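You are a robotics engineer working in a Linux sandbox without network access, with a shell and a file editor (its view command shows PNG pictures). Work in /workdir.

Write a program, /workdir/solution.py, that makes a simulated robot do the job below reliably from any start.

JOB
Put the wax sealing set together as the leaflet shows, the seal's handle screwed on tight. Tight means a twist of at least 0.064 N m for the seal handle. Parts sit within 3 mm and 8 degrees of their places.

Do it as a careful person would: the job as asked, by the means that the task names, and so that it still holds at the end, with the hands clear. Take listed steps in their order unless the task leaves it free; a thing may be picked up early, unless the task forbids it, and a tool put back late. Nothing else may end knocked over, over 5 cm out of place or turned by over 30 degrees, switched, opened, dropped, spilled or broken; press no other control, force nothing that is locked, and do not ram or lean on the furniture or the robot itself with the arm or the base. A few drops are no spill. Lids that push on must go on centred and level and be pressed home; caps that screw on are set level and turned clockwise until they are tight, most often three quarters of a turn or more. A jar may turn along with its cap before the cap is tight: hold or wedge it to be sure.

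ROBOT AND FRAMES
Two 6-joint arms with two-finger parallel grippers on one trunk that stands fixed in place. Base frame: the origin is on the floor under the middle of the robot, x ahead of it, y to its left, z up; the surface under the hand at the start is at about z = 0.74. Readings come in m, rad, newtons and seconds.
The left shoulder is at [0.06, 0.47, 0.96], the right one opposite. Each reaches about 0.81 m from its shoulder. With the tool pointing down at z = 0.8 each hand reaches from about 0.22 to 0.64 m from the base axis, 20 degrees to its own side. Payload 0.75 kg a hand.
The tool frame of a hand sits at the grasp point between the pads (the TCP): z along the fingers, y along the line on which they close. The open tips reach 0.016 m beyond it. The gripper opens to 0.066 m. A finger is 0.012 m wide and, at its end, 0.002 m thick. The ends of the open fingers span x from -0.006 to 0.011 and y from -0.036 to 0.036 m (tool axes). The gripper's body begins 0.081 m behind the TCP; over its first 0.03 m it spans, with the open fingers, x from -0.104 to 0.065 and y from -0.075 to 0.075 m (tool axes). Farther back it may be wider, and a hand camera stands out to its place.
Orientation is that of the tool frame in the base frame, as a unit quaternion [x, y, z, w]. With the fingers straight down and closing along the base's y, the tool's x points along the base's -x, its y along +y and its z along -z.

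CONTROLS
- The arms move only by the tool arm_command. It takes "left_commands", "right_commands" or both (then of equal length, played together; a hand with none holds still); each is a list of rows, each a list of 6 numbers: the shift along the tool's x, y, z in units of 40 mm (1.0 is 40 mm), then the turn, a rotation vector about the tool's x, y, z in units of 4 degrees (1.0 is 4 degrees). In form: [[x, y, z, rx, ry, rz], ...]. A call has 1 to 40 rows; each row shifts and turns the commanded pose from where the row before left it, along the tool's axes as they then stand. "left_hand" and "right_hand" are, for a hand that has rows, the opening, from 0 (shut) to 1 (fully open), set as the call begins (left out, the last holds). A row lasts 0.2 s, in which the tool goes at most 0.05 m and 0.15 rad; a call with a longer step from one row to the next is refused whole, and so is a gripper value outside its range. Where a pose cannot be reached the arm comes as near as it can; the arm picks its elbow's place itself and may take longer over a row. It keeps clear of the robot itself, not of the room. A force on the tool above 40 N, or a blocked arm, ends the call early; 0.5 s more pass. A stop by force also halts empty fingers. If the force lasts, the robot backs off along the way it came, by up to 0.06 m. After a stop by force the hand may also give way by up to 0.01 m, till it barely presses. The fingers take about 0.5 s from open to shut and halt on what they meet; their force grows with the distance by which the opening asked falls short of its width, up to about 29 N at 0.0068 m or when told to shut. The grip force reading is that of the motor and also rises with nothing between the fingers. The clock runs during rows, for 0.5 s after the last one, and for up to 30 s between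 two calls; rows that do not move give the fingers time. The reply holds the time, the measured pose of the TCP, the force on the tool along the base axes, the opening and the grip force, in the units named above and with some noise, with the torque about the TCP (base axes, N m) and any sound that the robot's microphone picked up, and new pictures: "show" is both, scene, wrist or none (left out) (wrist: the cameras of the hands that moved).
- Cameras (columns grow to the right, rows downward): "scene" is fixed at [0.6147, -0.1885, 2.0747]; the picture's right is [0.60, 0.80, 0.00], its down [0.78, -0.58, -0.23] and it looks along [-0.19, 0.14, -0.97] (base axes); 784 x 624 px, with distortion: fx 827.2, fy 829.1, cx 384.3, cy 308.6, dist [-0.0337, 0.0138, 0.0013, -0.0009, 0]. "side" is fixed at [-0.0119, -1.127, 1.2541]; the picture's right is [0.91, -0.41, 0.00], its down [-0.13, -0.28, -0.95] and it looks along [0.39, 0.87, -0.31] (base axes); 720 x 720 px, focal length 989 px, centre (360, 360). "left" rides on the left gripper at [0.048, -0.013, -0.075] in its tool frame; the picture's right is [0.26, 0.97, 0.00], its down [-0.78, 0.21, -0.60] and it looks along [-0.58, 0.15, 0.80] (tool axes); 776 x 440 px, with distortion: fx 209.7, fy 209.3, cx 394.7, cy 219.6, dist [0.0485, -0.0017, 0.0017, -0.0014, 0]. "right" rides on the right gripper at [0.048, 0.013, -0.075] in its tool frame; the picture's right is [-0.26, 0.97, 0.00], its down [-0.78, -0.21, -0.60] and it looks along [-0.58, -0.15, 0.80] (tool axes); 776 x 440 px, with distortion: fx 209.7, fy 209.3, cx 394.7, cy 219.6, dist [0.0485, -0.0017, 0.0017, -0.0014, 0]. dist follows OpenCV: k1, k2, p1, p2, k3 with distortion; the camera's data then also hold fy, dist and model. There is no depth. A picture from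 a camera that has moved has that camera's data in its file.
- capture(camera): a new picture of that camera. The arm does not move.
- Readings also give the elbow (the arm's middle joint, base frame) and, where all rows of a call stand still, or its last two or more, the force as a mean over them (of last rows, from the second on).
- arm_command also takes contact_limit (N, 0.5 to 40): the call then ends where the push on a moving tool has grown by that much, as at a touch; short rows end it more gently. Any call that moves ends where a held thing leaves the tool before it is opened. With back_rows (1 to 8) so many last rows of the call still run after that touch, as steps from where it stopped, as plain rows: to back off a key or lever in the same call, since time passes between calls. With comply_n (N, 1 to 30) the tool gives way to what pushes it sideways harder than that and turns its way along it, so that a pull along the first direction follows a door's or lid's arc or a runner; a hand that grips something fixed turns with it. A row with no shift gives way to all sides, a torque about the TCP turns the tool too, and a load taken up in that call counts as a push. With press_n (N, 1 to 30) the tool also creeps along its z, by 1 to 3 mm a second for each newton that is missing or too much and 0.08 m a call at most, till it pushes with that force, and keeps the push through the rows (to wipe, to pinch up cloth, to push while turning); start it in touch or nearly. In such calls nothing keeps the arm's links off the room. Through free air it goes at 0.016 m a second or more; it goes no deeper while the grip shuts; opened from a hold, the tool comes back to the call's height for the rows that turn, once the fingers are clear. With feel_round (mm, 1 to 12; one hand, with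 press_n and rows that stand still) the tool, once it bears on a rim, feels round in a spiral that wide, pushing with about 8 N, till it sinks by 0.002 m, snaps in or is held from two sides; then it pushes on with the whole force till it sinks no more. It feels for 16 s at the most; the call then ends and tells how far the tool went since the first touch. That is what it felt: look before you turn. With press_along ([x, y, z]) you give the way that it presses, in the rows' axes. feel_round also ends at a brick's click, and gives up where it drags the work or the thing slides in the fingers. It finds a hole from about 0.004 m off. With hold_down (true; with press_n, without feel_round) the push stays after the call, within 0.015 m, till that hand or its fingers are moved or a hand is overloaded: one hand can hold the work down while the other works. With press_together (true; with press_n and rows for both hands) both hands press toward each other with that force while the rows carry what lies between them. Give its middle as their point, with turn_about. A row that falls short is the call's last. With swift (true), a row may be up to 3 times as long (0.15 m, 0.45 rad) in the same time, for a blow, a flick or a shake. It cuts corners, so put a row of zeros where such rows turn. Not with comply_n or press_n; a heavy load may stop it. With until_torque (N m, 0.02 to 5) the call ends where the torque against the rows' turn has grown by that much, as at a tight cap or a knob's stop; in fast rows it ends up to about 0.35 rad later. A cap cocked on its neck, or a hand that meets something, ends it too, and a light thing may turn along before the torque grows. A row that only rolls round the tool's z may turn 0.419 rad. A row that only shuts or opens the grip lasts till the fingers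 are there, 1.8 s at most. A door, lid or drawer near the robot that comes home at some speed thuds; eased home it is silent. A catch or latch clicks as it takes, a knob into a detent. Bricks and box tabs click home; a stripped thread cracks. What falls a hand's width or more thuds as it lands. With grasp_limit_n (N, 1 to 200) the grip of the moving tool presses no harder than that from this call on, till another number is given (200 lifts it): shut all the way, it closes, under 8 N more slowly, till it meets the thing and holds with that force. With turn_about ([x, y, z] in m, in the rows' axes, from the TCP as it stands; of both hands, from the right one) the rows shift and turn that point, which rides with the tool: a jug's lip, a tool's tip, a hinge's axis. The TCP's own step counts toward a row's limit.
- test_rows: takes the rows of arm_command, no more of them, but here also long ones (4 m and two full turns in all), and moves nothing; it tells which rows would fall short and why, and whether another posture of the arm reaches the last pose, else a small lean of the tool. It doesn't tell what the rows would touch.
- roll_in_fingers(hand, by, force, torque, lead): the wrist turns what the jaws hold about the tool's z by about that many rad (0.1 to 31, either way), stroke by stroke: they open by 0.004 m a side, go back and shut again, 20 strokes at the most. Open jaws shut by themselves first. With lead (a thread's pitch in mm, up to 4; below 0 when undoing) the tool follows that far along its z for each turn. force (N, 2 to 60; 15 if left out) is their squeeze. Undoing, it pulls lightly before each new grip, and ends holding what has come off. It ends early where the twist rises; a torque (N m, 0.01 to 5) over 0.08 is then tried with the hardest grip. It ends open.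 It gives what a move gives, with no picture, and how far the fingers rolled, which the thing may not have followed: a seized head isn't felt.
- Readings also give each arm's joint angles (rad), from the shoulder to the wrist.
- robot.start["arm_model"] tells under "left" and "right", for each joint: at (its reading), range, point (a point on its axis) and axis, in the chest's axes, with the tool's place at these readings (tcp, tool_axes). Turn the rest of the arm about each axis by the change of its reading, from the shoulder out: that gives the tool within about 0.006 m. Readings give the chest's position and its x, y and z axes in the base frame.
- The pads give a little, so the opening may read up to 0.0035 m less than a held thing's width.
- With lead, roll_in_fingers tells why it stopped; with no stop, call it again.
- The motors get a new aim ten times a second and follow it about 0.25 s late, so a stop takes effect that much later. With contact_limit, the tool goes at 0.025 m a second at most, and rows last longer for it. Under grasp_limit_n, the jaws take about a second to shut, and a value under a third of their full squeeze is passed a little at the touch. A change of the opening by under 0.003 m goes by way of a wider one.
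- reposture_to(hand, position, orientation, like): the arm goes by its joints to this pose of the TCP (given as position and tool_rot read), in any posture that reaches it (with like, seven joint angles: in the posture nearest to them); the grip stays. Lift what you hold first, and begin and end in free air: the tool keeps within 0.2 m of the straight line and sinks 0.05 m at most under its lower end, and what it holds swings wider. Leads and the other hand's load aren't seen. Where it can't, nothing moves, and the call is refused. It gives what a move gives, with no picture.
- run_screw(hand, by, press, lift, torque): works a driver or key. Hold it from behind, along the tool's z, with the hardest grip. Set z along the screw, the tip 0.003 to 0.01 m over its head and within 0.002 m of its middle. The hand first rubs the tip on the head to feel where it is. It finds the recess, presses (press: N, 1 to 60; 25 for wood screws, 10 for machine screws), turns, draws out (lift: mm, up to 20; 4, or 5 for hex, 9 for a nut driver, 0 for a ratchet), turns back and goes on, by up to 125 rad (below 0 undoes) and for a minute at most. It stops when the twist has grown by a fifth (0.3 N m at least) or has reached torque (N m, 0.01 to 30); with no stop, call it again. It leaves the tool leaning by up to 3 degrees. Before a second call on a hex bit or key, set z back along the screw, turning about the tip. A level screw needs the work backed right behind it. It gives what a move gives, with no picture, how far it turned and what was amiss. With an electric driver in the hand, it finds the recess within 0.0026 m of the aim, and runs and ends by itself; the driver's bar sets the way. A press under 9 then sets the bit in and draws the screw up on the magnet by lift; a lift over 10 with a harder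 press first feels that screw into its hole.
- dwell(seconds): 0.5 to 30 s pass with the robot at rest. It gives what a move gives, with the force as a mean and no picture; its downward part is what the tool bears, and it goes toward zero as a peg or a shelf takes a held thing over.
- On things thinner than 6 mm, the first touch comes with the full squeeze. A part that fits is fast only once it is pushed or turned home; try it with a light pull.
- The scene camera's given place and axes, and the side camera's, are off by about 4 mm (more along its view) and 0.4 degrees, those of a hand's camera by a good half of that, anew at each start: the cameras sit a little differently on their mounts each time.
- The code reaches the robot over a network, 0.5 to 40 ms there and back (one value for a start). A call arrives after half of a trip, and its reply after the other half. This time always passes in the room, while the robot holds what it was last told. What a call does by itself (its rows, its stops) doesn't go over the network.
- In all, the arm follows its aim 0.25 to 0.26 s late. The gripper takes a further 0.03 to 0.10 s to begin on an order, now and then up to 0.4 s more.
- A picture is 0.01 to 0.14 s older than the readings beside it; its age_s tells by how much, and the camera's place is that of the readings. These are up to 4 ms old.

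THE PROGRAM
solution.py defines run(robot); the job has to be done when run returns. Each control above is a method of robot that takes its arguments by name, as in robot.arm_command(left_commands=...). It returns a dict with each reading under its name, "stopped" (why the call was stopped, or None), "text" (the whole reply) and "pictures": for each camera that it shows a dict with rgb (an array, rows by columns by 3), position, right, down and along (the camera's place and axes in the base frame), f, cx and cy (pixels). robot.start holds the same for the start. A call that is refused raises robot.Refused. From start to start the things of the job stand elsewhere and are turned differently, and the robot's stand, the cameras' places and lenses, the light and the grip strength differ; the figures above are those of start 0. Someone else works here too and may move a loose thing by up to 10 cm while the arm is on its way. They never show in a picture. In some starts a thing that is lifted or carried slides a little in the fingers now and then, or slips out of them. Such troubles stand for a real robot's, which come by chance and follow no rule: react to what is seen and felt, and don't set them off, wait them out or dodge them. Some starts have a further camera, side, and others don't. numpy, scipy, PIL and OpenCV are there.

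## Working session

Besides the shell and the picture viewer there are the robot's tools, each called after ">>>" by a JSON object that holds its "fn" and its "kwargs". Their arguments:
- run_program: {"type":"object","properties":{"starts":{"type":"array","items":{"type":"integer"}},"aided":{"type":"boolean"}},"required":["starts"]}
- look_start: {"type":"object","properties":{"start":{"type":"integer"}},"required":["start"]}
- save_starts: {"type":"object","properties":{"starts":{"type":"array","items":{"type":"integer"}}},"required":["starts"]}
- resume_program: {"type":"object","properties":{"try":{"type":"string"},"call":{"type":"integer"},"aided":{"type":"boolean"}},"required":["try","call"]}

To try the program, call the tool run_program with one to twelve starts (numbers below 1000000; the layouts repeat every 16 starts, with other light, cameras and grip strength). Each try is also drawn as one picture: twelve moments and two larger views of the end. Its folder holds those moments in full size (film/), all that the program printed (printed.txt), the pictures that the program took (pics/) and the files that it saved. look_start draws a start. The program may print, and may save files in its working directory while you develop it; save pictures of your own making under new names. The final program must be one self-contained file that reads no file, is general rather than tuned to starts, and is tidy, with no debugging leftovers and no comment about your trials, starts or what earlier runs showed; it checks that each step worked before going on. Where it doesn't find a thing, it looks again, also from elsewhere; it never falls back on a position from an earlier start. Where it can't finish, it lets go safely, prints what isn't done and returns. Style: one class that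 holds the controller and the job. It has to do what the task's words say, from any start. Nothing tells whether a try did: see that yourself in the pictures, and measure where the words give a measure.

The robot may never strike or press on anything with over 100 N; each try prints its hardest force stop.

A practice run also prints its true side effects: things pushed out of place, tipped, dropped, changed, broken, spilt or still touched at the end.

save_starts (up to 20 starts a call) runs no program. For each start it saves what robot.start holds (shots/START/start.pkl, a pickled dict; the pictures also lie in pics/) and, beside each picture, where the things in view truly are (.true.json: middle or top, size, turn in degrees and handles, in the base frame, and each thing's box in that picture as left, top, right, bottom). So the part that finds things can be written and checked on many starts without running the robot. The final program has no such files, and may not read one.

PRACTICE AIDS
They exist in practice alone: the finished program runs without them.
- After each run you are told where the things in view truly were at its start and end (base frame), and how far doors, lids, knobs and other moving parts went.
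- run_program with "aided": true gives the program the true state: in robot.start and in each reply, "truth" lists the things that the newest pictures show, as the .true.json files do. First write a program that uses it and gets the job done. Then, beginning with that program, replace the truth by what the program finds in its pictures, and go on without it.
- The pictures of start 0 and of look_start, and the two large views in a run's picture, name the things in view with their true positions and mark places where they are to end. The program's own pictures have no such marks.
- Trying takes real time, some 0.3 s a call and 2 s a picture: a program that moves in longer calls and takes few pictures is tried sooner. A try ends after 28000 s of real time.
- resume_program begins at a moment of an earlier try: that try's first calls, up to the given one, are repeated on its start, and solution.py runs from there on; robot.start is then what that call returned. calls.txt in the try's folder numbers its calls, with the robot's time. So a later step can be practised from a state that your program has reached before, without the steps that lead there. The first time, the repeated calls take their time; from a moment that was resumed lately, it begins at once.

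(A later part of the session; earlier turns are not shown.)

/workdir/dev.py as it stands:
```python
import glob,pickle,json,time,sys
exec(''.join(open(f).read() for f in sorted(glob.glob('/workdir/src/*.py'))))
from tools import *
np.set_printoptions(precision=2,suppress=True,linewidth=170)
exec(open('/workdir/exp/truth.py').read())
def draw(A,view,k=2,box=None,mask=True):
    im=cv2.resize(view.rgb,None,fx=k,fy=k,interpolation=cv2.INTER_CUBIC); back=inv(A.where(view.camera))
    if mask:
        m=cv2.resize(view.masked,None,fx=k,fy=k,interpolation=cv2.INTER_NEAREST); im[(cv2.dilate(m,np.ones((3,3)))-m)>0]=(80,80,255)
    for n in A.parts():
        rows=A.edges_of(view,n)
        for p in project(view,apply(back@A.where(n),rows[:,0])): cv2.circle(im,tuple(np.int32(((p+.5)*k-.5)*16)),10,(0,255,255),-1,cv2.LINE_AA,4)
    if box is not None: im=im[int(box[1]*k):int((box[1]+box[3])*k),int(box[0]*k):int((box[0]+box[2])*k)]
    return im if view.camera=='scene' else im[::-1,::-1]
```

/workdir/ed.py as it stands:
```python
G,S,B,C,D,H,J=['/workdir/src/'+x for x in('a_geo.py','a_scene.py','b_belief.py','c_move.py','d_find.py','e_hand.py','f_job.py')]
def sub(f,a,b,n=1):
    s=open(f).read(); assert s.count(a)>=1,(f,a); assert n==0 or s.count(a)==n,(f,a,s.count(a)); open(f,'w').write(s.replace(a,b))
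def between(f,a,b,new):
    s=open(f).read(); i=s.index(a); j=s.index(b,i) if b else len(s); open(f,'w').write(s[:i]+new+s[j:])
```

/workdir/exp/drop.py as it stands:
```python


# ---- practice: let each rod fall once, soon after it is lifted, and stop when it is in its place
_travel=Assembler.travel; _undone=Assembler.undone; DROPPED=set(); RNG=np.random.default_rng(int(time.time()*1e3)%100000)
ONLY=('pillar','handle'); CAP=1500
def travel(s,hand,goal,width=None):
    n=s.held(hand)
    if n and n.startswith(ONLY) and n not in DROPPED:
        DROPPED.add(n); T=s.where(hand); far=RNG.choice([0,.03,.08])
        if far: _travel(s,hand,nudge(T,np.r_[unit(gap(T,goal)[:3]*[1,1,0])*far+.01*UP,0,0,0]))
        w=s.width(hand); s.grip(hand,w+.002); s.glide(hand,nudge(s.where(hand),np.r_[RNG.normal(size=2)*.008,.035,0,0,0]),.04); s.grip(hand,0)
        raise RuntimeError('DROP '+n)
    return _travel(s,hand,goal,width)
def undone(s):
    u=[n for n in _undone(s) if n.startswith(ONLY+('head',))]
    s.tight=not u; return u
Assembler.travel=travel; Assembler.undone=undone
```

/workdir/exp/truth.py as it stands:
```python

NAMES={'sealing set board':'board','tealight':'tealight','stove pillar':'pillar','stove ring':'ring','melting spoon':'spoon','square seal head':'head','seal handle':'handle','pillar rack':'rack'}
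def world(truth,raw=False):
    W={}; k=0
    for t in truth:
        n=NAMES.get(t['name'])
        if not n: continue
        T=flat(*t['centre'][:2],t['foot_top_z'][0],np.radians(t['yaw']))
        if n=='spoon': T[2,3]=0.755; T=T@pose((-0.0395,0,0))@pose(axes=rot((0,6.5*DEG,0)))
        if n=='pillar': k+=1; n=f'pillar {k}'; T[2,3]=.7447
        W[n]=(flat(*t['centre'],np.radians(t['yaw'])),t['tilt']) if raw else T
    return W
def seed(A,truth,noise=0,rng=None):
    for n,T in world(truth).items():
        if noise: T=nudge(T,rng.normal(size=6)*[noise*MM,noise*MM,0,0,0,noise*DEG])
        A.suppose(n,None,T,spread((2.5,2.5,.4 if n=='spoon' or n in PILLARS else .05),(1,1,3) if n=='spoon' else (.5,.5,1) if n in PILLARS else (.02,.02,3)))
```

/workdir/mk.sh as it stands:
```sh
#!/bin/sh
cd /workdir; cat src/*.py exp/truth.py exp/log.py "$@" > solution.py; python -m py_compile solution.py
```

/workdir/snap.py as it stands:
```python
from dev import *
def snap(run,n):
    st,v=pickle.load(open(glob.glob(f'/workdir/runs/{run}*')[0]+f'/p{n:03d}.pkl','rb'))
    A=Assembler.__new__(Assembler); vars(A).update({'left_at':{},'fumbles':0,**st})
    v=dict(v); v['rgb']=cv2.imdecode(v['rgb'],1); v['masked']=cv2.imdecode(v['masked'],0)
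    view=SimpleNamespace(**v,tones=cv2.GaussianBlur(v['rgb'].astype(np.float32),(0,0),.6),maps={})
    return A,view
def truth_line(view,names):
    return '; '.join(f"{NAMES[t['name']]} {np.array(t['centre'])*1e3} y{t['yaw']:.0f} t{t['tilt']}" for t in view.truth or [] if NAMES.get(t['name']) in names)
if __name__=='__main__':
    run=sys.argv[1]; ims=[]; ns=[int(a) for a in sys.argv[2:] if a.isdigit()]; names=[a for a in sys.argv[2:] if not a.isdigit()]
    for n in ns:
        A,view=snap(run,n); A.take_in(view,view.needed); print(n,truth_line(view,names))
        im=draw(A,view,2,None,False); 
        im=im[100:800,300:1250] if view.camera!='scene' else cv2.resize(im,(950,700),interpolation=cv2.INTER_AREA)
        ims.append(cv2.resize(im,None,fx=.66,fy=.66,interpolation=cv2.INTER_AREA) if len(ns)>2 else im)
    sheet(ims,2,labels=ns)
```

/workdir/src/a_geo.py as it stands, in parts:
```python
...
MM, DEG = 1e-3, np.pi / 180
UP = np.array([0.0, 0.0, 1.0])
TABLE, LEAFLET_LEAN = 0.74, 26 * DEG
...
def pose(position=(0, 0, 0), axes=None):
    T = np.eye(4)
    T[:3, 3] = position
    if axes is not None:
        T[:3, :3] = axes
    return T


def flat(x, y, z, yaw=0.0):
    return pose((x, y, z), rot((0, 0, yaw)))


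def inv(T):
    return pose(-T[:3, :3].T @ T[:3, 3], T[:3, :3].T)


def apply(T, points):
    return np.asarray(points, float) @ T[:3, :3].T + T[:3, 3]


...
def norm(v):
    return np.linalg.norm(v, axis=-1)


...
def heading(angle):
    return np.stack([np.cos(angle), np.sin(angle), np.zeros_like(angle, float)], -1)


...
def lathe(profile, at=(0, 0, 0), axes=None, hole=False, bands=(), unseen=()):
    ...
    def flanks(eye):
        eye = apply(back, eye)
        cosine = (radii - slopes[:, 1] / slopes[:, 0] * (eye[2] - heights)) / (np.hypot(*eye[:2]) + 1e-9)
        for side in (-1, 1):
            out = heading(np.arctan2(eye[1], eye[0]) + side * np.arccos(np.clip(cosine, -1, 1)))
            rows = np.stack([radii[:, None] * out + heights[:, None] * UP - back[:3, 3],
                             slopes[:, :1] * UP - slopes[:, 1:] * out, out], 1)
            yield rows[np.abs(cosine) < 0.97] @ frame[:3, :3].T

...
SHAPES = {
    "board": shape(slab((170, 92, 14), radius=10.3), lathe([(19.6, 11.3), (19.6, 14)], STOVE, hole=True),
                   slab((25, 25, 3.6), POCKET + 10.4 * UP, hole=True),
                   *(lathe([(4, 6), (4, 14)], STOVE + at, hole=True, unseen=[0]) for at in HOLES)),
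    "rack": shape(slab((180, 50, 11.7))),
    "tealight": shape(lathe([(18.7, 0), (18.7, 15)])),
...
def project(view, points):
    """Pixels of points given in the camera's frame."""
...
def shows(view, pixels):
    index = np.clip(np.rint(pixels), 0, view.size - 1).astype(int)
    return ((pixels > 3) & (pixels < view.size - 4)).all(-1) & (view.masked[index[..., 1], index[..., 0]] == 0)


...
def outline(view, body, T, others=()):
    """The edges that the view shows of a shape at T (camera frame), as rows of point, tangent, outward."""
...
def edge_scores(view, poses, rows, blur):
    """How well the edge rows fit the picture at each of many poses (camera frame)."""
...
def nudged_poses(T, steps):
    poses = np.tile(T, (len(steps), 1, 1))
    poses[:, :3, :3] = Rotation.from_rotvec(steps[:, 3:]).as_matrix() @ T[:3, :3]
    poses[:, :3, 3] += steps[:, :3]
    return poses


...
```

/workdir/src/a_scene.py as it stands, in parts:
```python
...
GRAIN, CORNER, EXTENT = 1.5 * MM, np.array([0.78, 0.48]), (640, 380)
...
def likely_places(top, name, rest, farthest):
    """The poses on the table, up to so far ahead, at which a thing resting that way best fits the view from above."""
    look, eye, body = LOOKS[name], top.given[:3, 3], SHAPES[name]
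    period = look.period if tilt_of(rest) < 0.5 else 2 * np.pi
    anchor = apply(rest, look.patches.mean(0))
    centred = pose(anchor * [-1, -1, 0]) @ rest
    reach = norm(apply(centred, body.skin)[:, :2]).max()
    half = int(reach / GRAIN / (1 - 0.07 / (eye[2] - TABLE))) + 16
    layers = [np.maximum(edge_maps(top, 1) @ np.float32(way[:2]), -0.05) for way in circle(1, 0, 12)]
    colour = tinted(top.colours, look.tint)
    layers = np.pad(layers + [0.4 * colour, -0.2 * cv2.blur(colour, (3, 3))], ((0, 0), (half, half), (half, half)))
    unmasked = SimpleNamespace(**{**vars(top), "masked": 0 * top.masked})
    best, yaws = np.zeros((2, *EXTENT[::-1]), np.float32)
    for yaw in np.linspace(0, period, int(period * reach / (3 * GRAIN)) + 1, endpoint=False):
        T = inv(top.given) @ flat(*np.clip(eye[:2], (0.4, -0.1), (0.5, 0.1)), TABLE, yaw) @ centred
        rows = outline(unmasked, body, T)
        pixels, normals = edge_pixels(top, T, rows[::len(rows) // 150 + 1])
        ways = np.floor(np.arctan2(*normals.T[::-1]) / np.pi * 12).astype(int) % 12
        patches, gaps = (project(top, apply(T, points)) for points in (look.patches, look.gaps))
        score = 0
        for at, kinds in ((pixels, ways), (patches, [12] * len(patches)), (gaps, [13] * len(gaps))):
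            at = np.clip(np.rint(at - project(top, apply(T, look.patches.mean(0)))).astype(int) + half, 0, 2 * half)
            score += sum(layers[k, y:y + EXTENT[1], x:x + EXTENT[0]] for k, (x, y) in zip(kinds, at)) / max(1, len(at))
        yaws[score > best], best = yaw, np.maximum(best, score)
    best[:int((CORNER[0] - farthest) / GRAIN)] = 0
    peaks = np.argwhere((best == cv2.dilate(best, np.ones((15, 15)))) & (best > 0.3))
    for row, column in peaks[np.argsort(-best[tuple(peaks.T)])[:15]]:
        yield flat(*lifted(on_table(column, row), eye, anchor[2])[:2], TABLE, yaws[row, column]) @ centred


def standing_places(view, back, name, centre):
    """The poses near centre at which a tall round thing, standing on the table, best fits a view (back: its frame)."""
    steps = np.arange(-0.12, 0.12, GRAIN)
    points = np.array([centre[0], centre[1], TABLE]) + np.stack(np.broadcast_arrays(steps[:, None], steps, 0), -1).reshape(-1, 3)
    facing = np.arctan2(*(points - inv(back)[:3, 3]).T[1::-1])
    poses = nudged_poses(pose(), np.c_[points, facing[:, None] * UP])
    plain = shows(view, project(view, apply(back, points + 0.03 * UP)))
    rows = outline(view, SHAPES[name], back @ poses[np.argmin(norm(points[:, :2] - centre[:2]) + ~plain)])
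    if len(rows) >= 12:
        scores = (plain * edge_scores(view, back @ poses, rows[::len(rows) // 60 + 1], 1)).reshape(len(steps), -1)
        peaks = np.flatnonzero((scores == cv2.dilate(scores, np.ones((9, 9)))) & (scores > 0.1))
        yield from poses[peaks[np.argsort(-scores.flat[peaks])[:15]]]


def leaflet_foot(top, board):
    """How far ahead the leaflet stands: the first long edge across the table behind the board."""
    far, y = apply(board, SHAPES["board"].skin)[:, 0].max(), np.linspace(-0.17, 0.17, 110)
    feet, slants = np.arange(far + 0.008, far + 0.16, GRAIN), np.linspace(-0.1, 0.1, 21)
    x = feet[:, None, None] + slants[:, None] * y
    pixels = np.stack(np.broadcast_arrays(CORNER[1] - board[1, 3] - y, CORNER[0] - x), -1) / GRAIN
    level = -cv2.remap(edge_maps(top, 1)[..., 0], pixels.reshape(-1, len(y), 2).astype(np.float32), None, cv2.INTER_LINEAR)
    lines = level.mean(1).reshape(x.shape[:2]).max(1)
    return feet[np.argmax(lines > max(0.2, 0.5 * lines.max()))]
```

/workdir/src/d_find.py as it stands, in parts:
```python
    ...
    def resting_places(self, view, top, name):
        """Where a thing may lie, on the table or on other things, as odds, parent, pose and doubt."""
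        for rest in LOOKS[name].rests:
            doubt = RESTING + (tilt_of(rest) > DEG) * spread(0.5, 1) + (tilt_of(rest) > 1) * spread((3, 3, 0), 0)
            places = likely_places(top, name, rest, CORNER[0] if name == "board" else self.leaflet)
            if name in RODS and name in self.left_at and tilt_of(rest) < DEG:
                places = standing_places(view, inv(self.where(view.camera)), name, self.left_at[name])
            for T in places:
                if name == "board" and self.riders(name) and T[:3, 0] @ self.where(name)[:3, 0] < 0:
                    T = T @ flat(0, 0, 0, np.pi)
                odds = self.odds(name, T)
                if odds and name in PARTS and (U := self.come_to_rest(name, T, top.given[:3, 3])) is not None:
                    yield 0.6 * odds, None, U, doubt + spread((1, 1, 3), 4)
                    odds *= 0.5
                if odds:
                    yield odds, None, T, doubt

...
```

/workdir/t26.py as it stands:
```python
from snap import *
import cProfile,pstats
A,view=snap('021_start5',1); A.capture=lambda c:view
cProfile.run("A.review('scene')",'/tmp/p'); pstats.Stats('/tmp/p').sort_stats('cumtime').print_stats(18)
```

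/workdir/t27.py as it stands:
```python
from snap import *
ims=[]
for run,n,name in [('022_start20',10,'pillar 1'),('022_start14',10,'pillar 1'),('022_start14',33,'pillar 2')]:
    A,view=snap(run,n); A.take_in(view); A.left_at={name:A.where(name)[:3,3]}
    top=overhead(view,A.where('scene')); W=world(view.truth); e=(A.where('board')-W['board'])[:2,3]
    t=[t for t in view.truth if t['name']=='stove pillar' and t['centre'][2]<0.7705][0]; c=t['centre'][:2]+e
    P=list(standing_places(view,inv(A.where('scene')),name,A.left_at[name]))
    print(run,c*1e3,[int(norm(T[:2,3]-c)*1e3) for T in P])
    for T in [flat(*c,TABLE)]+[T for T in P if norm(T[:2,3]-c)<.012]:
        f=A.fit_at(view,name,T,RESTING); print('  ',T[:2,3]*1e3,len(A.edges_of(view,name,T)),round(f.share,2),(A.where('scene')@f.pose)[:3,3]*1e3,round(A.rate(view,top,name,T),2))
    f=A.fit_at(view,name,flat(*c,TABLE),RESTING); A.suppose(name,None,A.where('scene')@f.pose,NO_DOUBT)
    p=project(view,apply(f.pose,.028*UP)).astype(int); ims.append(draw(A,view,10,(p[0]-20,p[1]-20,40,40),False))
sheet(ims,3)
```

View /workdir/v/a.png

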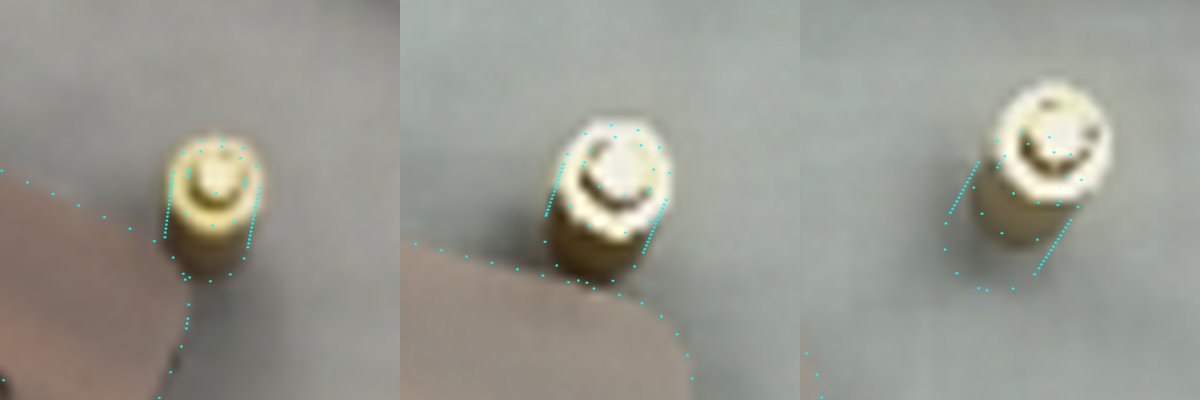

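```bash
cd /workdir && export OMP_NUM_THREADS=1 OPENBLAS_NUM_THREADS=1; python - <<'E'
from ed import *
between(S,'def standing_places','def leaflet_foot','''def standing_places(view, back, name, centre, farthest):
    """The poses near centre at which a tall round thing, standing on the table, best fits a view (back: its frame)."""
    steps = np.arange(-0.12, 0.12, MM)
    points = np.r_[centre[:2], TABLE] + np.stack(np.broadcast_arrays(steps[:, None], steps, 0), -1).reshape(-1, 3)
    facing = np.arctan2(*(points - inv(back)[:3, 3]).T[1::-1])
    poses = nudged_poses(pose(), np.c_[points, facing[:, None] * UP])
    plain = shows(view, project(view, apply(back, points + 0.03 * UP))) & (points[:, 0] < farthest)
    T = back @ poses[np.argmin(norm(points[:, :2] - centre[:2]) + ~plain)]
    rows = outline(view, SHAPES[name], T)
    rows = rows[np.unique(project(view, apply(T, rows[:, 0])) // 2, axis=0, return_index=True)[1]]
    if len(rows) >= 12:
        scores = [edge_scores(view, back @ some, rows[::len(rows) // 60 + 1], 1) for some in np.array_split(poses, 4)]
        scores = (plain * np.concatenate(scores)).reshape(len(steps), -1)
        peaks = np.flatnonzero((scores == cv2.dilate(scores, np.ones((7, 7)))) & (scores > 0.1))
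        yield from poses[peaks[np.argsort(-scores.flat[peaks])[:20]]]


''')
sub(D,"name, self.left_at[name])\n","name, self.left_at[name], self.leaflet)\n")
E
sed -i 's/name,A.left_at\[name\]))/name,A.left_at[name],A.leaflet))/' t27.py; python t27.py
```

```text
022_start20 [482.68  29.3 ] [107, 0, 56, 82, 73, 19, 67, 65, 29, 6, 85, 80, 56, 50, 61, 54, 100, 82, 37, 107]
   [482.68  29.3 ] 54 0.89 [482.7   29.37 740.  ] 0.68
   [483.29  29.  ] 48 0.88 [482.74  29.38 740.  ] 0.64
   [476.29  28.  ] 50 0.84 [482.41  29.33 739.99] 0.0
022_start14 [519.05  66.24] [111, 69, 0, 123, 79, 100, 94, 95, 61, 98, 60, 98, 80, 85, 61, 115, 102, 75, 83, 107]
   [519.05  66.24] 56 0.88 [519.13  66.51 740.  ] 0.48
   [519.54  66.69] 54 0.91 [519.12  66.5  740.  ] 0.52
022_start14 [507.89  99.73] [117, 72, 1, 127, 10, 114, 135, 84, 134, 80, 120, 123, 69, 100, 138, 122, 104, 108, 129, 64]
   [507.89  99.73] 55 0.62 [511.88  96.6  740.  ] 0.2
   [506.95  98.99] 54 0.5 [512.43  94.89 739.99] 0.2
   [515.95  92.99] 54 0.67 [512.72  96.3  740.  ] 0.15
```

```bash
cd /workdir && export OMP_NUM_THREADS=1 OPENBLAS_NUM_THREADS=1; python - <<'E'
from ed import *
sub(G,'''        for side in (-1, 1):
            out = heading(np.arctan2(eye[1], eye[0])''','''        stride = max(1, int(0.6 * norm(eye) / (np.hypot(*eye[:2]) + MM)))
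        for side in (-1, 1):
            out = heading(np.arctan2(eye[1], eye[0])''')
sub(G,"yield rows[np.abs(cosine) < 0.97] @","yield rows[np.abs(cosine) < 0.97][::stride] @")
sub(S,'''    rows = rows[np.unique(project(view, apply(T, rows[:, 0])) // 2, axis=0, return_index=True)[1]]
''','')
sub(S,'''    T = back @ poses[np.argmin(norm(points[:, :2] - centre[:2]) + ~plain)]
    rows = outline(view, SHAPES[name], T)
''','''    rows = outline(view, SHAPES[name], back @ poses[np.argmin(norm(points[:, :2] - centre[:2]) + ~plain)])
''')
sub(S,'''        score = 0
''','''        score = np.zeros_like(best)
''')
sub(S,'''            score += sum(layers[k, y:y + EXTENT[1], x:x + EXTENT[0]] for k, (x, y) in zip(kinds, at)) / max(1, len(at))
''','''            for k, (x, y) in zip(kinds, at):
                cv2.scaleAdd(layers[k, y:y + EXTENT[1], x:x + EXTENT[0]], 1 / len(at), score, score)
''')
E
python t27.py; python t26.py | grep -E "seconds|likely|come_to|rate"
```

```text
022_start20 [482.65  29.28] [107, 0, 56, 18, 82, 67, 30, 65, 58, 50, 53, 85, 83, 73, 79, 72, 81, 95, 42, 94]
   [482.65  29.28] 34 0.85 [482.7   29.32 740.  ] 0.63
   [482.26  28.97] 29 0.83 [482.64  29.35 740.  ] 0.57
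022_start14 [518.92  66.31] [111, 70, 0, 100, 62, 92, 79, 98, 95, 123, 80, 103, 116, 60, 76, 60, 83, 92, 107, 85]
   [518.92  66.31] 34 0.94 [519.04  66.59 740.  ] 0.55
   [518.62  66.7 ] 32 0.97 [519.01  66.58 740.  ] 0.59
022_start14 [507.92  99.77] [117, 72, 1, 127, 10, 5, 114, 136, 83, 121, 134, 80, 101, 138, 122, 107, 69, 129, 118, 104]
   [507.92  99.77] 35 0.91 [506.53  98.86 740.  ] 0.58
   [506.12  98.9 ] 34 0.88 [506.49  98.86 740.  ] 0.54
   [516.12  92.9 ] 34 0.5 [515.69  92.55 740.  ] 0.0
   [512.12  96.9 ] 34 0.88 [506.58  98.82 740.01] 0.53
         1655474 function calls (1653113 primitive calls) in 29.546 seconds
      128    1.204    0.009   12.697    0.099 <string>:597(likely_places)
      170    0.007    0.000    5.811    0.034 <string>:1057(rate)
```

```bash
cd /workdir && cp -r src old/src_023 && ./mk.sh exp/drop.py
```

```text
(no output)
```

>>> {"fn": "run_program", "kwargs": {"starts": [14,20,0,19,6,11], "aided": true}}

```text
start 14: the program ran to its end; ended at 610 s after 346 calls; force stops 0; side effects: none; picture: runs/023_start14/film.png
truly, at the start (base frame, m): sealing set board middle [0.568, -0.005, 0.747], turned -94.0 degrees; tealight middle [0.593, 0.194, 0.747], turned -37.0 degrees; stove pillar middle [0.449, 0.151, 0.773], turned -88.0 degrees; stove pillar middle [0.451, 0.105, 0.773], turned -88.0 degrees; stove pillar middle [0.452, 0.059, 0.773], turned -88.0 degrees; stove ring middle [0.552, -0.214, 0.745], turned 89.0 degrees; melting spoon middle [0.448, -0.135, 0.748], turned -73.0 degrees; square seal head middle [0.371, -0.073, 0.75], turned -51.0 degrees; seal handle middle [0.4, 0.248, 0.773], turned 70.0 degrees; pillar rack middle [0.451, 0.082, 0.746], turned -88.0 degrees; letter-m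 type block middle [0.476, 0.33, 0.752], turned -87.0 degrees; letter-t type block middle [0.461, 0.41, 0.752], turned -85.0 degrees; letter-u type block middle [0.561, 0.335, 0.752], turned -94.0 degrees; maple washi roll middle [0.356, -0.454, 0.755], turned -90.0 degrees; letter-w type block middle [0.426, 0.483, 0.752], turned -86.0 degrees; daisy washi roll middle [0.429, -0.454, 0.747], turned -90.0 degrees
truly, at the end (base frame, m): sealing set board middle [0.569, -0.005, 0.747], turned -94.0 degrees; tealight middle [0.593, 0.194, 0.747], turned -37.0 degrees; stove pillar middle [0.554, 0.004, 0.775], turned -59.0 degrees; stove pillar middle [0.558, 0.058, 0.775], turned -5.0 degrees; stove pillar middle [0.602, 0.028, 0.775], turned 68.0 degrees; stove ring middle [0.552, -0.214, 0.745], turned 89.0 degrees; melting spoon middle [0.448, -0.135, 0.748], turned -73.0 degrees; square seal head middle [0.566, -0.06, 0.761], turned 176.0 degrees; seal handle middle [0.566, -0.06, 0.801], turned 178.0 degrees; maple washi roll middle [0.356, -0.454, 0.755], turned -90.0 degrees; spotted washi roll middle [0.356, -0.527, 0.747], turned -90.0 degrees; letter-w type block middle [0.426, 0.483, 0.752], turned -86.0 degrees; locking wedge middle [0.411, 0.55, 0.75], turned -10.0 degrees; daisy washi roll middle [0.429, -0.454, 0.747], turned -90.0 degrees; striped washi roll middle [0.356, -0.6, 0.747], turned -90.0 degrees; maple washi roll middle [0.429, -0.527, 0.747], turned -90.0 degrees
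Step failed: DROP pillar 1 [P9]
Step failed: DROP pillar 2 [P23]
Step failed: DROP pillar 3 [P37]
Step failed: DROP handle [P60]
The set is together and the handle is tight. [P73]

start 20: the program ran to its end; ended at 606 s after 404 calls; force stops 0; side effects: none; picture: runs/023_start20/film.png
truly, at the start (base frame, m): sealing set board middle [0.535, -0.053, 0.747], turned -90.0 degrees; tealight middle [0.525, 0.273, 0.747], turned -83.0 degrees; stove pillar middle [0.426, 0.162, 0.773], turned -96.0 degrees; stove pillar middle [0.42, 0.116, 0.773], turned -96.0 degrees; stove pillar middle [0.415, 0.07, 0.773], turned -96.0 degrees; stove ring middle [0.466, -0.229, 0.745], turned -19.0 degrees; melting spoon middle [0.352, -0.168, 0.748], turned -90.0 degrees; square seal head middle [0.554, -0.259, 0.75], turned 141.0 degrees; seal handle middle [0.345, 0.072, 0.773], turned 11.0 degrees; pillar rack middle [0.418, 0.093, 0.746], turned -96.0 degrees; sealing set leaflet middle [0.696, -0.053, 0.873], turned -90.0 degrees; letter-m type block middle [0.426, 0.33, 0.752], turned -87.0 degrees; maple washi roll middle [0.306, -0.454, 0.755], turned -90.0 degrees; daisy washi roll middle [0.379, -0.454, 0.747], turned -90.0 degrees; starry washi roll middle [0.452, -0.454, 0.747], turned -90.0 degrees
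truly, at the end (base frame, m): sealing set board middle [0.534, -0.051, 0.747], turned -89.0 degrees; tealight middle [0.525, 0.273, 0.747], turned -83.0 degrees; stove pillar middle [0.519, -0.043, 0.775], turned -59.0 degrees; stove pillar middle [0.518, 0.011, 0.775], turned -68.0 degrees; stove pillar middle [0.564, -0.015, 0.775], turned 41.0 degrees; stove ring middle [0.466, -0.229, 0.745], turned -19.0 degrees; melting spoon middle [0.352, -0.168, 0.748], turned -90.0 degrees; square seal head middle [0.536, -0.105, 0.761], turned 91.0 degrees; seal handle middle [0.536, -0.105, 0.801], turned -19.0 degrees; maple washi roll middle [0.306, -0.454, 0.755], turned -90.0 degrees; spotted washi roll middle [0.306, -0.527, 0.747], turned -90.0 degrees; letter-w type block middle [0.376, 0.483, 0.752], turned -86.0 degrees; daisy washi roll middle [0.379, -0.454, 0.747], turned -90.0 degrees; locking wedge middle [0.361, 0.55, 0.75], turned -10.0 degrees; maple washi roll middle [0.379, -0.527, 0.747], turned -90.0 degrees; striped washi roll middle [0.306, -0.6, 0.747], turned -90.0 degrees
Step failed: DROP pillar 1 [P9]
Step failed: DROP pillar 3 [P23]
Step failed: DROP pillar 2 [P37]
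Step failed: DROP handle [P69]
The set is together and the handle is tight. [P82]

start 0: the program ran to its end; ended at 393 s after 190 calls; force stops 0; side effects: none; picture: runs/023_start0/film.png
truly, at the start (base frame, m): sealing set board middle [0.515, 0.005, 0.747], turned -78.0 degrees; tealight middle [0.521, 0.21, 0.747], turned 20.0 degrees; stove pillar middle [0.377, 0.136, 0.773], turned -79.0 degrees; stove pillar middle [0.386, 0.091, 0.773], turned -79.0 degrees; stove pillar middle [0.395, 0.046, 0.773], turned -79.0 degrees; stove ring middle [0.514, -0.255, 0.745], turned 140.0 degrees; melting spoon middle [0.347, -0.108, 0.748], turned -88.0 degrees; square seal head middle [0.457, -0.146, 0.75], turned -77.0 degrees; seal handle middle [0.512, -0.135, 0.773], turned -162.0 degrees; pillar rack middle [0.39, 0.068, 0.746], turned -79.0 degrees; letter-m type block middle [0.426, 0.33, 0.752], turned -87.0 degrees; maple washi roll middle [0.306, -0.454, 0.755], turned -90.0 degrees; daisy washi roll middle [0.379, -0.454, 0.747], turned -90.0 degrees; starry washi roll middle [0.452, -0.454, 0.747], turned -90.0 degrees; letter-u type block middle [0.511, 0.335, 0.752], turned -94.0 degrees; letter-t type block middle [0.411, 0.41, 0.752], turned -85.0 degrees
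truly, at the end (base frame, m): sealing set board middle [0.516, 0.003, 0.747], turned -78.0 degrees; tealight middle [0.521, 0.21, 0.747], turned 20.0 degrees; stove pillar middle [0.539, 0.044, 0.775], turned -57.0 degrees; stove pillar middle [0.383, 0.075, 0.758], turned 12.0 degrees; stove pillar middle [0.499, 0.009, 0.775], turned 14.0 degrees; stove ring middle [0.514, -0.255, 0.745], turned 140.0 degrees; melting spoon middle [0.347, -0.108, 0.748], turned -88.0 degrees; square seal head middle [0.457, -0.146, 0.75], turned -77.0 degrees; seal handle middle [0.512, -0.135, 0.773], turned -162.0 degrees; maple washi roll middle [0.306, -0.454, 0.755], turned -90.0 degrees; spotted washi roll middle [0.306, -0.527, 0.747], turned -90.0 degrees; letter-w type block middle [0.376, 0.483, 0.752], turned -86.0 degrees; daisy washi roll middle [0.379, -0.454, 0.747], turned -90.0 degrees; locking wedge middle [0.361, 0.55, 0.75], turned -10.0 degrees; maple washi roll middle [0.379, -0.527, 0.747], turned -90.0 degrees; letter-t type block middle [0.411, 0.41, 0.752], turned -85.0 degrees
Step failed: DROP pillar 1 [P9]
Step failed: DROP pillar 3 [P23]
Step failed: not where it should be: pillar 3 [P25]
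Step failed: DROP pillar 2 [P39]
Step failed: not where it should be: pillar 2 [P41]
Step failed: not where it should be: pillar 2 [P43]
Step failed: not where it should be: pillar 2 [P45]
Step failed: not where it should be: pillar 2 [P48]
Not done: pillar 2, head, handle, tightening the handle [P48]

start 19: the program ran to its end; ended at 533 s after 306 calls; force stops 0; side effects: none; picture: runs/023_start19/film.png
truly, at the start (base frame, m): sealing set board middle [0.481, -0.012, 0.747], turned -91.0 degrees; tealight middle [0.514, 0.221, 0.747], turned 50.0 degrees; stove pillar middle [0.376, 0.168, 0.773], turned -94.0 degrees; stove pillar middle [0.373, 0.122, 0.773], turned -94.0 degrees; stove pillar middle [0.37, 0.076, 0.773], turned -94.0 degrees; stove ring middle [0.526, -0.19, 0.745], turned -70.0 degrees; melting spoon middle [0.353, -0.206, 0.748], turned -86.0 degrees; square seal head middle [0.439, -0.139, 0.75], turned 122.0 degrees; seal handle middle [0.369, 0.238, 0.773], turned 117.0 degrees; letter-m type block middle [0.426, 0.33, 0.752], turned -87.0 degrees; pillar rack middle [0.372, 0.099, 0.746], turned -94.0 degrees; letter-u type block middle [0.511, 0.335, 0.752], turned -94.0 degrees; letter-t type block middle [0.411, 0.41, 0.752], turned -85.0 degrees; letter-w type block middle [0.376, 0.483, 0.752], turned -86.0 degrees; type holder middle [0.516, 0.505, 0.753], turned -90.0 degrees; locking wedge middle [0.361, 0.55, 0.75], turned -10.0 degrees
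truly, at the end (base frame, m): sealing set board middle [0.481, -0.013, 0.747], turned -91.0 degrees; tealight middle [0.514, 0.221, 0.747], turned 50.0 degrees; stove pillar middle [0.466, -0.004, 0.775], turned -92.0 degrees; stove pillar middle [0.512, 0.023, 0.775], turned -89.0 degrees; stove pillar middle [0.466, 0.05, 0.775], turned -90.0 degrees; stove ring middle [0.526, -0.19, 0.745], turned -70.0 degrees; melting spoon middle [0.353, -0.206, 0.748], turned -86.0 degrees; square seal head middle [0.48, -0.067, 0.761], turned 179.0 degrees; seal handle middle [0.48, -0.067, 0.801], turned 156.0 degrees; maple washi roll middle [0.306, -0.454, 0.755], turned -90.0 degrees; spotted washi roll middle [0.306, -0.527, 0.747], turned -90.0 degrees; letter-w type block middle [0.376, 0.483, 0.752], turned -86.0 degrees; locking wedge middle [0.361, 0.55, 0.75], turned -10.0 degrees; daisy washi roll middle [0.379, -0.454, 0.747], turned -90.0 degrees; maple washi roll middle [0.379, -0.527, 0.747], turned -90.0 degrees; letter-t type block middle [0.411, 0.41, 0.752], turned -85.0 degrees
Step failed: DROP pillar 1 [P9]
Step failed: DROP pillar 2 [P24]
Step failed: DROP pillar 3 [P38]
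Step failed: DROP handle [P61]
The set is together and the handle is tight. [P75]

start 6: the program ran to its end; ended at 610 s after 375 calls; force stops 0; side effects: none; picture: runs/023_start6/film.png
truly, at the start (base frame, m): sealing set board middle [0.524, -0.127, 0.747], turned -81.0 degrees; tealight middle [0.548, 0.113, 0.747], turned 115.0 degrees; stove pillar middle [0.403, -0.026, 0.773], turned -87.0 degrees; stove pillar middle [0.406, -0.072, 0.773], turned -87.0 degrees; stove pillar middle [0.408, -0.118, 0.773], turned -87.0 degrees; stove ring middle [0.46, -0.293, 0.745], turned -10.0 degrees; melting spoon middle [0.358, -0.285, 0.748], turned -102.0 degrees; square seal head middle [0.427, 0.136, 0.75], turned -174.0 degrees; seal handle middle [0.538, 0.014, 0.773], turned 79.0 degrees; letter-m type block middle [0.426, 0.23, 0.752], turned -87.0 degrees; pillar rack middle [0.407, -0.095, 0.746], turned -87.0 degrees; letter-u type block middle [0.511, 0.235, 0.752], turned -94.0 degrees; daisy washi roll middle [0.379, -0.554, 0.747], turned -90.0 degrees; maple washi roll middle [0.306, -0.554, 0.755], turned -90.0 degrees; letter-t type block middle [0.411, 0.31, 0.752], turned -85.0 degrees; starry washi roll middle [0.452, -0.554, 0.747], turned -90.0 degrees
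truly, at the end (base frame, m): sealing set board middle [0.524, -0.127, 0.747], turned -81.0 degrees; tealight middle [0.548, 0.113, 0.747], turned 115.0 degrees; stove pillar middle [0.549, -0.086, 0.775], turned -96.0 degrees; stove pillar middle [0.499, -0.067, 0.775], turned -89.0 degrees; stove pillar middle [0.508, -0.12, 0.775], turned -145.0 degrees; stove ring middle [0.46, -0.293, 0.745], turned -10.0 degrees; melting spoon middle [0.358, -0.285, 0.748], turned -102.0 degrees; square seal head middle [0.533, -0.18, 0.761], turned -171.0 degrees; seal handle middle [0.533, -0.18, 0.801], turned 75.0 degrees; locking wedge middle [0.361, 0.45, 0.75], turned -10.0 degrees; maple washi roll middle [0.306, -0.554, 0.755], turned -90.0 degrees; letter-w type block middle [0.376, 0.383, 0.752], turned -86.0 degrees; letter-v type block middle [0.431, 0.445, 0.752], turned -95.0 degrees; daisy washi roll middle [0.379, -0.554, 0.747], turned -90.0 degrees; spotted washi roll middle [0.306, -0.627, 0.747], turned -90.0 degrees; letter-t type block middle [0.411, 0.31, 0.752], turned -85.0 degrees
Step failed: DROP pillar 1 [P9]
Step failed: DROP pillar 3 [P23]
Step failed: DROP pillar 2 [P37]
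Step failed: DROP handle [P70]
The set is together and the handle is tight. [P83]

start 11: the program ran to its end; ended at 499 s after 328 calls; force stops 0; side effects: none; picture: runs/023_start11/film.png
truly, at the start (base frame, m): sealing set board middle [0.513, -0.009, 0.747], turned 93.0 degrees; tealight middle [0.559, 0.192, 0.747], turned -72.0 degrees; stove pillar middle [0.408, 0.151, 0.773], turned -92.0 degrees; stove pillar middle [0.406, 0.105, 0.773], turned -92.0 degrees; stove pillar middle [0.404, 0.059, 0.773], turned -92.0 degrees; stove ring middle [0.527, -0.19, 0.745], turned 112.0 degrees; melting spoon middle [0.377, -0.16, 0.748], turned -115.0 degrees; square seal head middle [0.409, -0.257, 0.75], turned 169.0 degrees; seal handle middle [0.34, 0.039, 0.773], turned -110.0 degrees; pillar rack middle [0.405, 0.082, 0.746], turned -92.0 degrees; letter-m type block middle [0.426, 0.33, 0.752], turned -87.0 degrees; letter-u type block middle [0.511, 0.335, 0.752], turned -94.0 degrees; letter-t type block middle [0.411, 0.41, 0.752], turned -85.0 degrees; maple washi roll middle [0.306, -0.454, 0.755], turned -90.0 degrees; letter-w type block middle [0.376, 0.483, 0.752], turned -86.0 degrees; sealing set leaflet middle [0.697, -0.043, 0.873], turned -90.0 degrees
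truly, at the end (base frame, m): sealing set board middle [0.514, -0.007, 0.747], turned 93.0 degrees; tealight middle [0.559, 0.192, 0.747], turned -72.0 degrees; stove pillar middle [0.533, -0.069, 0.775], turned -73.0 degrees; stove pillar middle [0.485, -0.044, 0.775], turned -95.0 degrees; stove pillar middle [0.53, -0.016, 0.775], turned -102.0 degrees; stove ring middle [0.527, -0.19, 0.745], turned 112.0 degrees; melting spoon middle [0.377, -0.16, 0.748], turned -115.0 degrees; square seal head middle [0.512, 0.046, 0.761], turned 93.0 degrees; seal handle middle [0.512, 0.046, 0.801], turned -88.0 degrees; maple washi roll middle [0.306, -0.454, 0.755], turned -90.0 degrees; spotted washi roll middle [0.306, -0.527, 0.747], turned -90.0 degrees; letter-w type block middle [0.376, 0.483, 0.752], turned -86.0 degrees; daisy washi roll middle [0.379, -0.454, 0.747], turned -90.0 degrees; locking wedge middle [0.361, 0.55, 0.75], turned -10.0 degrees; maple washi roll middle [0.379, -0.527, 0.747], turned -90.0 degrees; letter-t type block middle [0.411, 0.41, 0.752], turned -85.0 degrees
Step failed: DROP pillar 2 [P9]
Step failed: DROP pillar 3 [P23]
Step failed: DROP pillar 1 [P37]
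Step failed: DROP handle [P60]
The set is together and the handle is tight. [P73]
```

```bash
cd /workdir && export OMP_NUM_THREADS=1 OPENBLAS_NUM_THREADS=1; python brief.py 023; grep -nE "^ *(P(39|4[0-9]|2[3-6]) |spot|PRINT)" runs/023_start0/log.txt | tail -32 | cut -c1-170; python snap.py 023_start0 41 43 45 48 pillar
```

```text
023_0  S pil1@77l20 !DROP pillar 1! S pil1@118l20. pil3@159l20 !DROP pillar 3! S pil3@199l20 !e it should be: pillar 3! S pil3@221l45~~. pil2@280l10 !DROP pillar 2! S pil2@311l10 !e it should be: pillar 2! S pil2@329l10 !e it should be: pillar 2! S pil2@350l10 !e it should be: pillar 2! S pil2@370l10* pil2@379l10 !e it should be: pillar 2! END 392
023_11  S pil2@76r40 !DROP pillar 2! S pil2@106r40. pil3@155r20 !DROP pillar 3! S pil3@192r25. pil1@239r25~ !DROP pillar 1! S pil1@277r25~~. hea@330r30. han@371l15 !DROP handle! S han@421l15~. screw@472l25x25: I END 498
023_14  S pil1@79l35 !DROP pillar 1! S pil1@133l40~. pil2@193l20~ !DROP pillar 2! S pil2@231l55. pil3@299l25~ !DROP pillar 3! S pil3@334l25~. hea@379r25~. han@442l45 !DROP handle! S han@495l45. screw@541r35x21: I END 609
023_19  S pil1@76l15 !DROP pillar 1! S pil1@123l15* pil1@136l15. pil2@168l5 !DROP pillar 2! S pil2@198l5~. pil3@242l15 !DROP pillar 3! S pil3@276l15. hea@316r5. han@369l30 !DROP handle! S han@419l25* han@431l25. screw@465r15x35: I END 532
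023_20  S pil1@79r30 !DROP pillar 1! S pil1@113l65. pil3@179l30 !DROP pillar 3! S pil3@221l30~~. pil2@281l20 !DROP pillar 2! S pil2@316l20.... hea@404r15~. han@466r15~ !DROP handle! S han@509r10. screw@558r15x29: I END 605
023_6  S pil1@78r15~ !DROP pillar 1! S pil1@110r15~. pil3@156r5 !DROP pillar 3! S pil3@189r50. pil2@262r10 !DROP pillar 2! S pil2@303r10* pil2@318r10~~. hea@357l0_T. hea@411r0. han@467r25 !DROP handle! S han@509r20. screw@563r0x37: I END 610
13: spot pillar 2 ('rack', '[382.1  89.  744.7] ax[-0.  0.] yaw101.6')
14: spot pillar 3 ('rack', '[391.3  44.  744.7] ax[-0.  0.] yaw101.6')
48:PRINT Step failed: DROP pillar 1
55:  spot pillar 1 ('rack', '[379.4 137.2 744.7] ax[-0.  0.] yaw102.1')
117:  P23 #84 rac/178:87 pil2/162:84 spo/160:83 boa/134:97 pil3/101:89+90 tea/44:99
127:PRINT Step failed: DROP pillar 3
133:  P24 #95 boa/236:92 spo/133:100 rac/124:88 rin/90:97 hea/37:78 tea/32:105 pil2/27:96 pil1/24:88 pil3/22:23 han/20:100
134:  spot pillar 3 ('rack', '[408.3   5.2 744.9] ax[-0.1  0.1] yaw102.8')
139:  P25 #98 boa/269:98 spo/162:88 rac/141:96 rin/84:98 pil3/81:21 pil3/81:23+27+32+54 han/80:99 hea/40:95
140:PRINT Step failed: not where it should be: pillar 3
144:  P26 #101 boa/240:95 spo/133:100 rac/124:85 rin/91:98 hea/37:78 tea/32:105 pil2/27:96 pil3/27:59 pil1/24:88 han/20:100
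145:  spot pillar 3 (None, '[418.9  11.  760.7] ax[53.3  8.8] yaw-172.6')
216:  P39 #161 rac/166:100 pil2/90:100 spo/88:86 tea/66:106 boa/66:95 pil3/52:90
225:PRINT Step failed: DROP pillar 2
231:  P40 #169 boa/233:85 spo/132:100 rac/124:85 rin/91:98 hea/37:78 tea/32:105 pil2/27:15 pil1/24:79 pil3/24:75 han/20:100
232:  spot pillar 2 ('rack', '[388.9  95.1 744.8] ax[-0.1  0.1] yaw102.8')
237:  P41 #171 boa/263:98 rac/195:81 pil2/82:28 pil2/82:24+38+67+40 tea/67:73 rin/60:98 han/57:96 pil1/54:94 pil3/52:90
238:PRINT Step failed: not where it should be: pillar 2
242:  P42 #174 boa/234:88 spo/132:100 rac/124:85 rin/91:99 hea/37:78 tea/32:105 pil2/27:48 pil1/24:83 pil3/24:75 han/20:100
243:  spot pillar 2 ('rack', '[399.1  50.3 744.8] ax[-0.1  0.1] yaw102.9')
248:  P43 #177 boa/243:100 rac/174:90 pil2/80:12 pil2/80:12+24+64+22 tea/66:55 rin/66:100 spo/57:75 pil3/55:93 han/55:98 hea/23:100
249:PRINT Step failed: not where it should be: pillar 2
253:  P44 #180 boa/234:88 spo/132:100 rac/124:86 rin/91:97 hea/37:78 tea/32:105 pil2/27:78 pil1/24:83 pil3/24:75 han/20:100
254:  spot pillar 2 ('rack', '[399.1  50.4 744.8] ax[-0.1  0.1] yaw102.9')
259:  P45 #182 boa/239:99 rac/179:97 pil2/81:14 pil2/81:12+12+65+28 rin/69:100 tea/66:66 spo/56:86 han/56:100 pil3/54:91 hea/29:97
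260:PRINT Step failed: not where it should be: pillar 2
264:  P46 #185 boa/234:90 spo/132:100 rac/124:86 rin/92:98 hea/37:78 tea/32:105 pil2/27:81 pil1/24:83 pil3/24:75 han/20:100
265:  spot pillar 2 ('rack', '[388.8  95.3 744.8] ax[-0.1  0.1] yaw102.9')
270:  P47 #187 boa/266:99 rac/195:81 pil2/82:24 pil2/82:26+32+73(8mmW) tea/67:84 rin/58:97 han/57:95 pil1/54:94 pil3/52:87
276:  P48 #189 rac/224:100 boa/166:99 spo/155:92 pil2/85:35 pil2/85:40+58+60+61 pil1/56:96 hea/45:98 rin/44:93 pil3/27:93
277:PRINT Step failed: not where it should be: pillar 2
279:PRINT Not done: pillar 2, head, handle, tightening the handle
41 pillar [539.  44. 775.] y-57 t0; pillar [383.  75. 758.] y12 t90; pillar [499.   9. 775.] y14 t0
43 pillar [539.  44. 775.] y-57 t0; pillar [383.  75. 758.] y12 t90; pillar [499.   9. 775.] y14 t0
45 pillar [539.  44. 775.] y-57 t0; pillar [383.  75. 758.] y12 t90; pillar [499.   9. 775.] y14 t0
48 pillar [539.  44. 775.] y-57 t0; pillar [383.  75. 758.] y12 t90; pillar [499.   9. 775.] y14 t0
```

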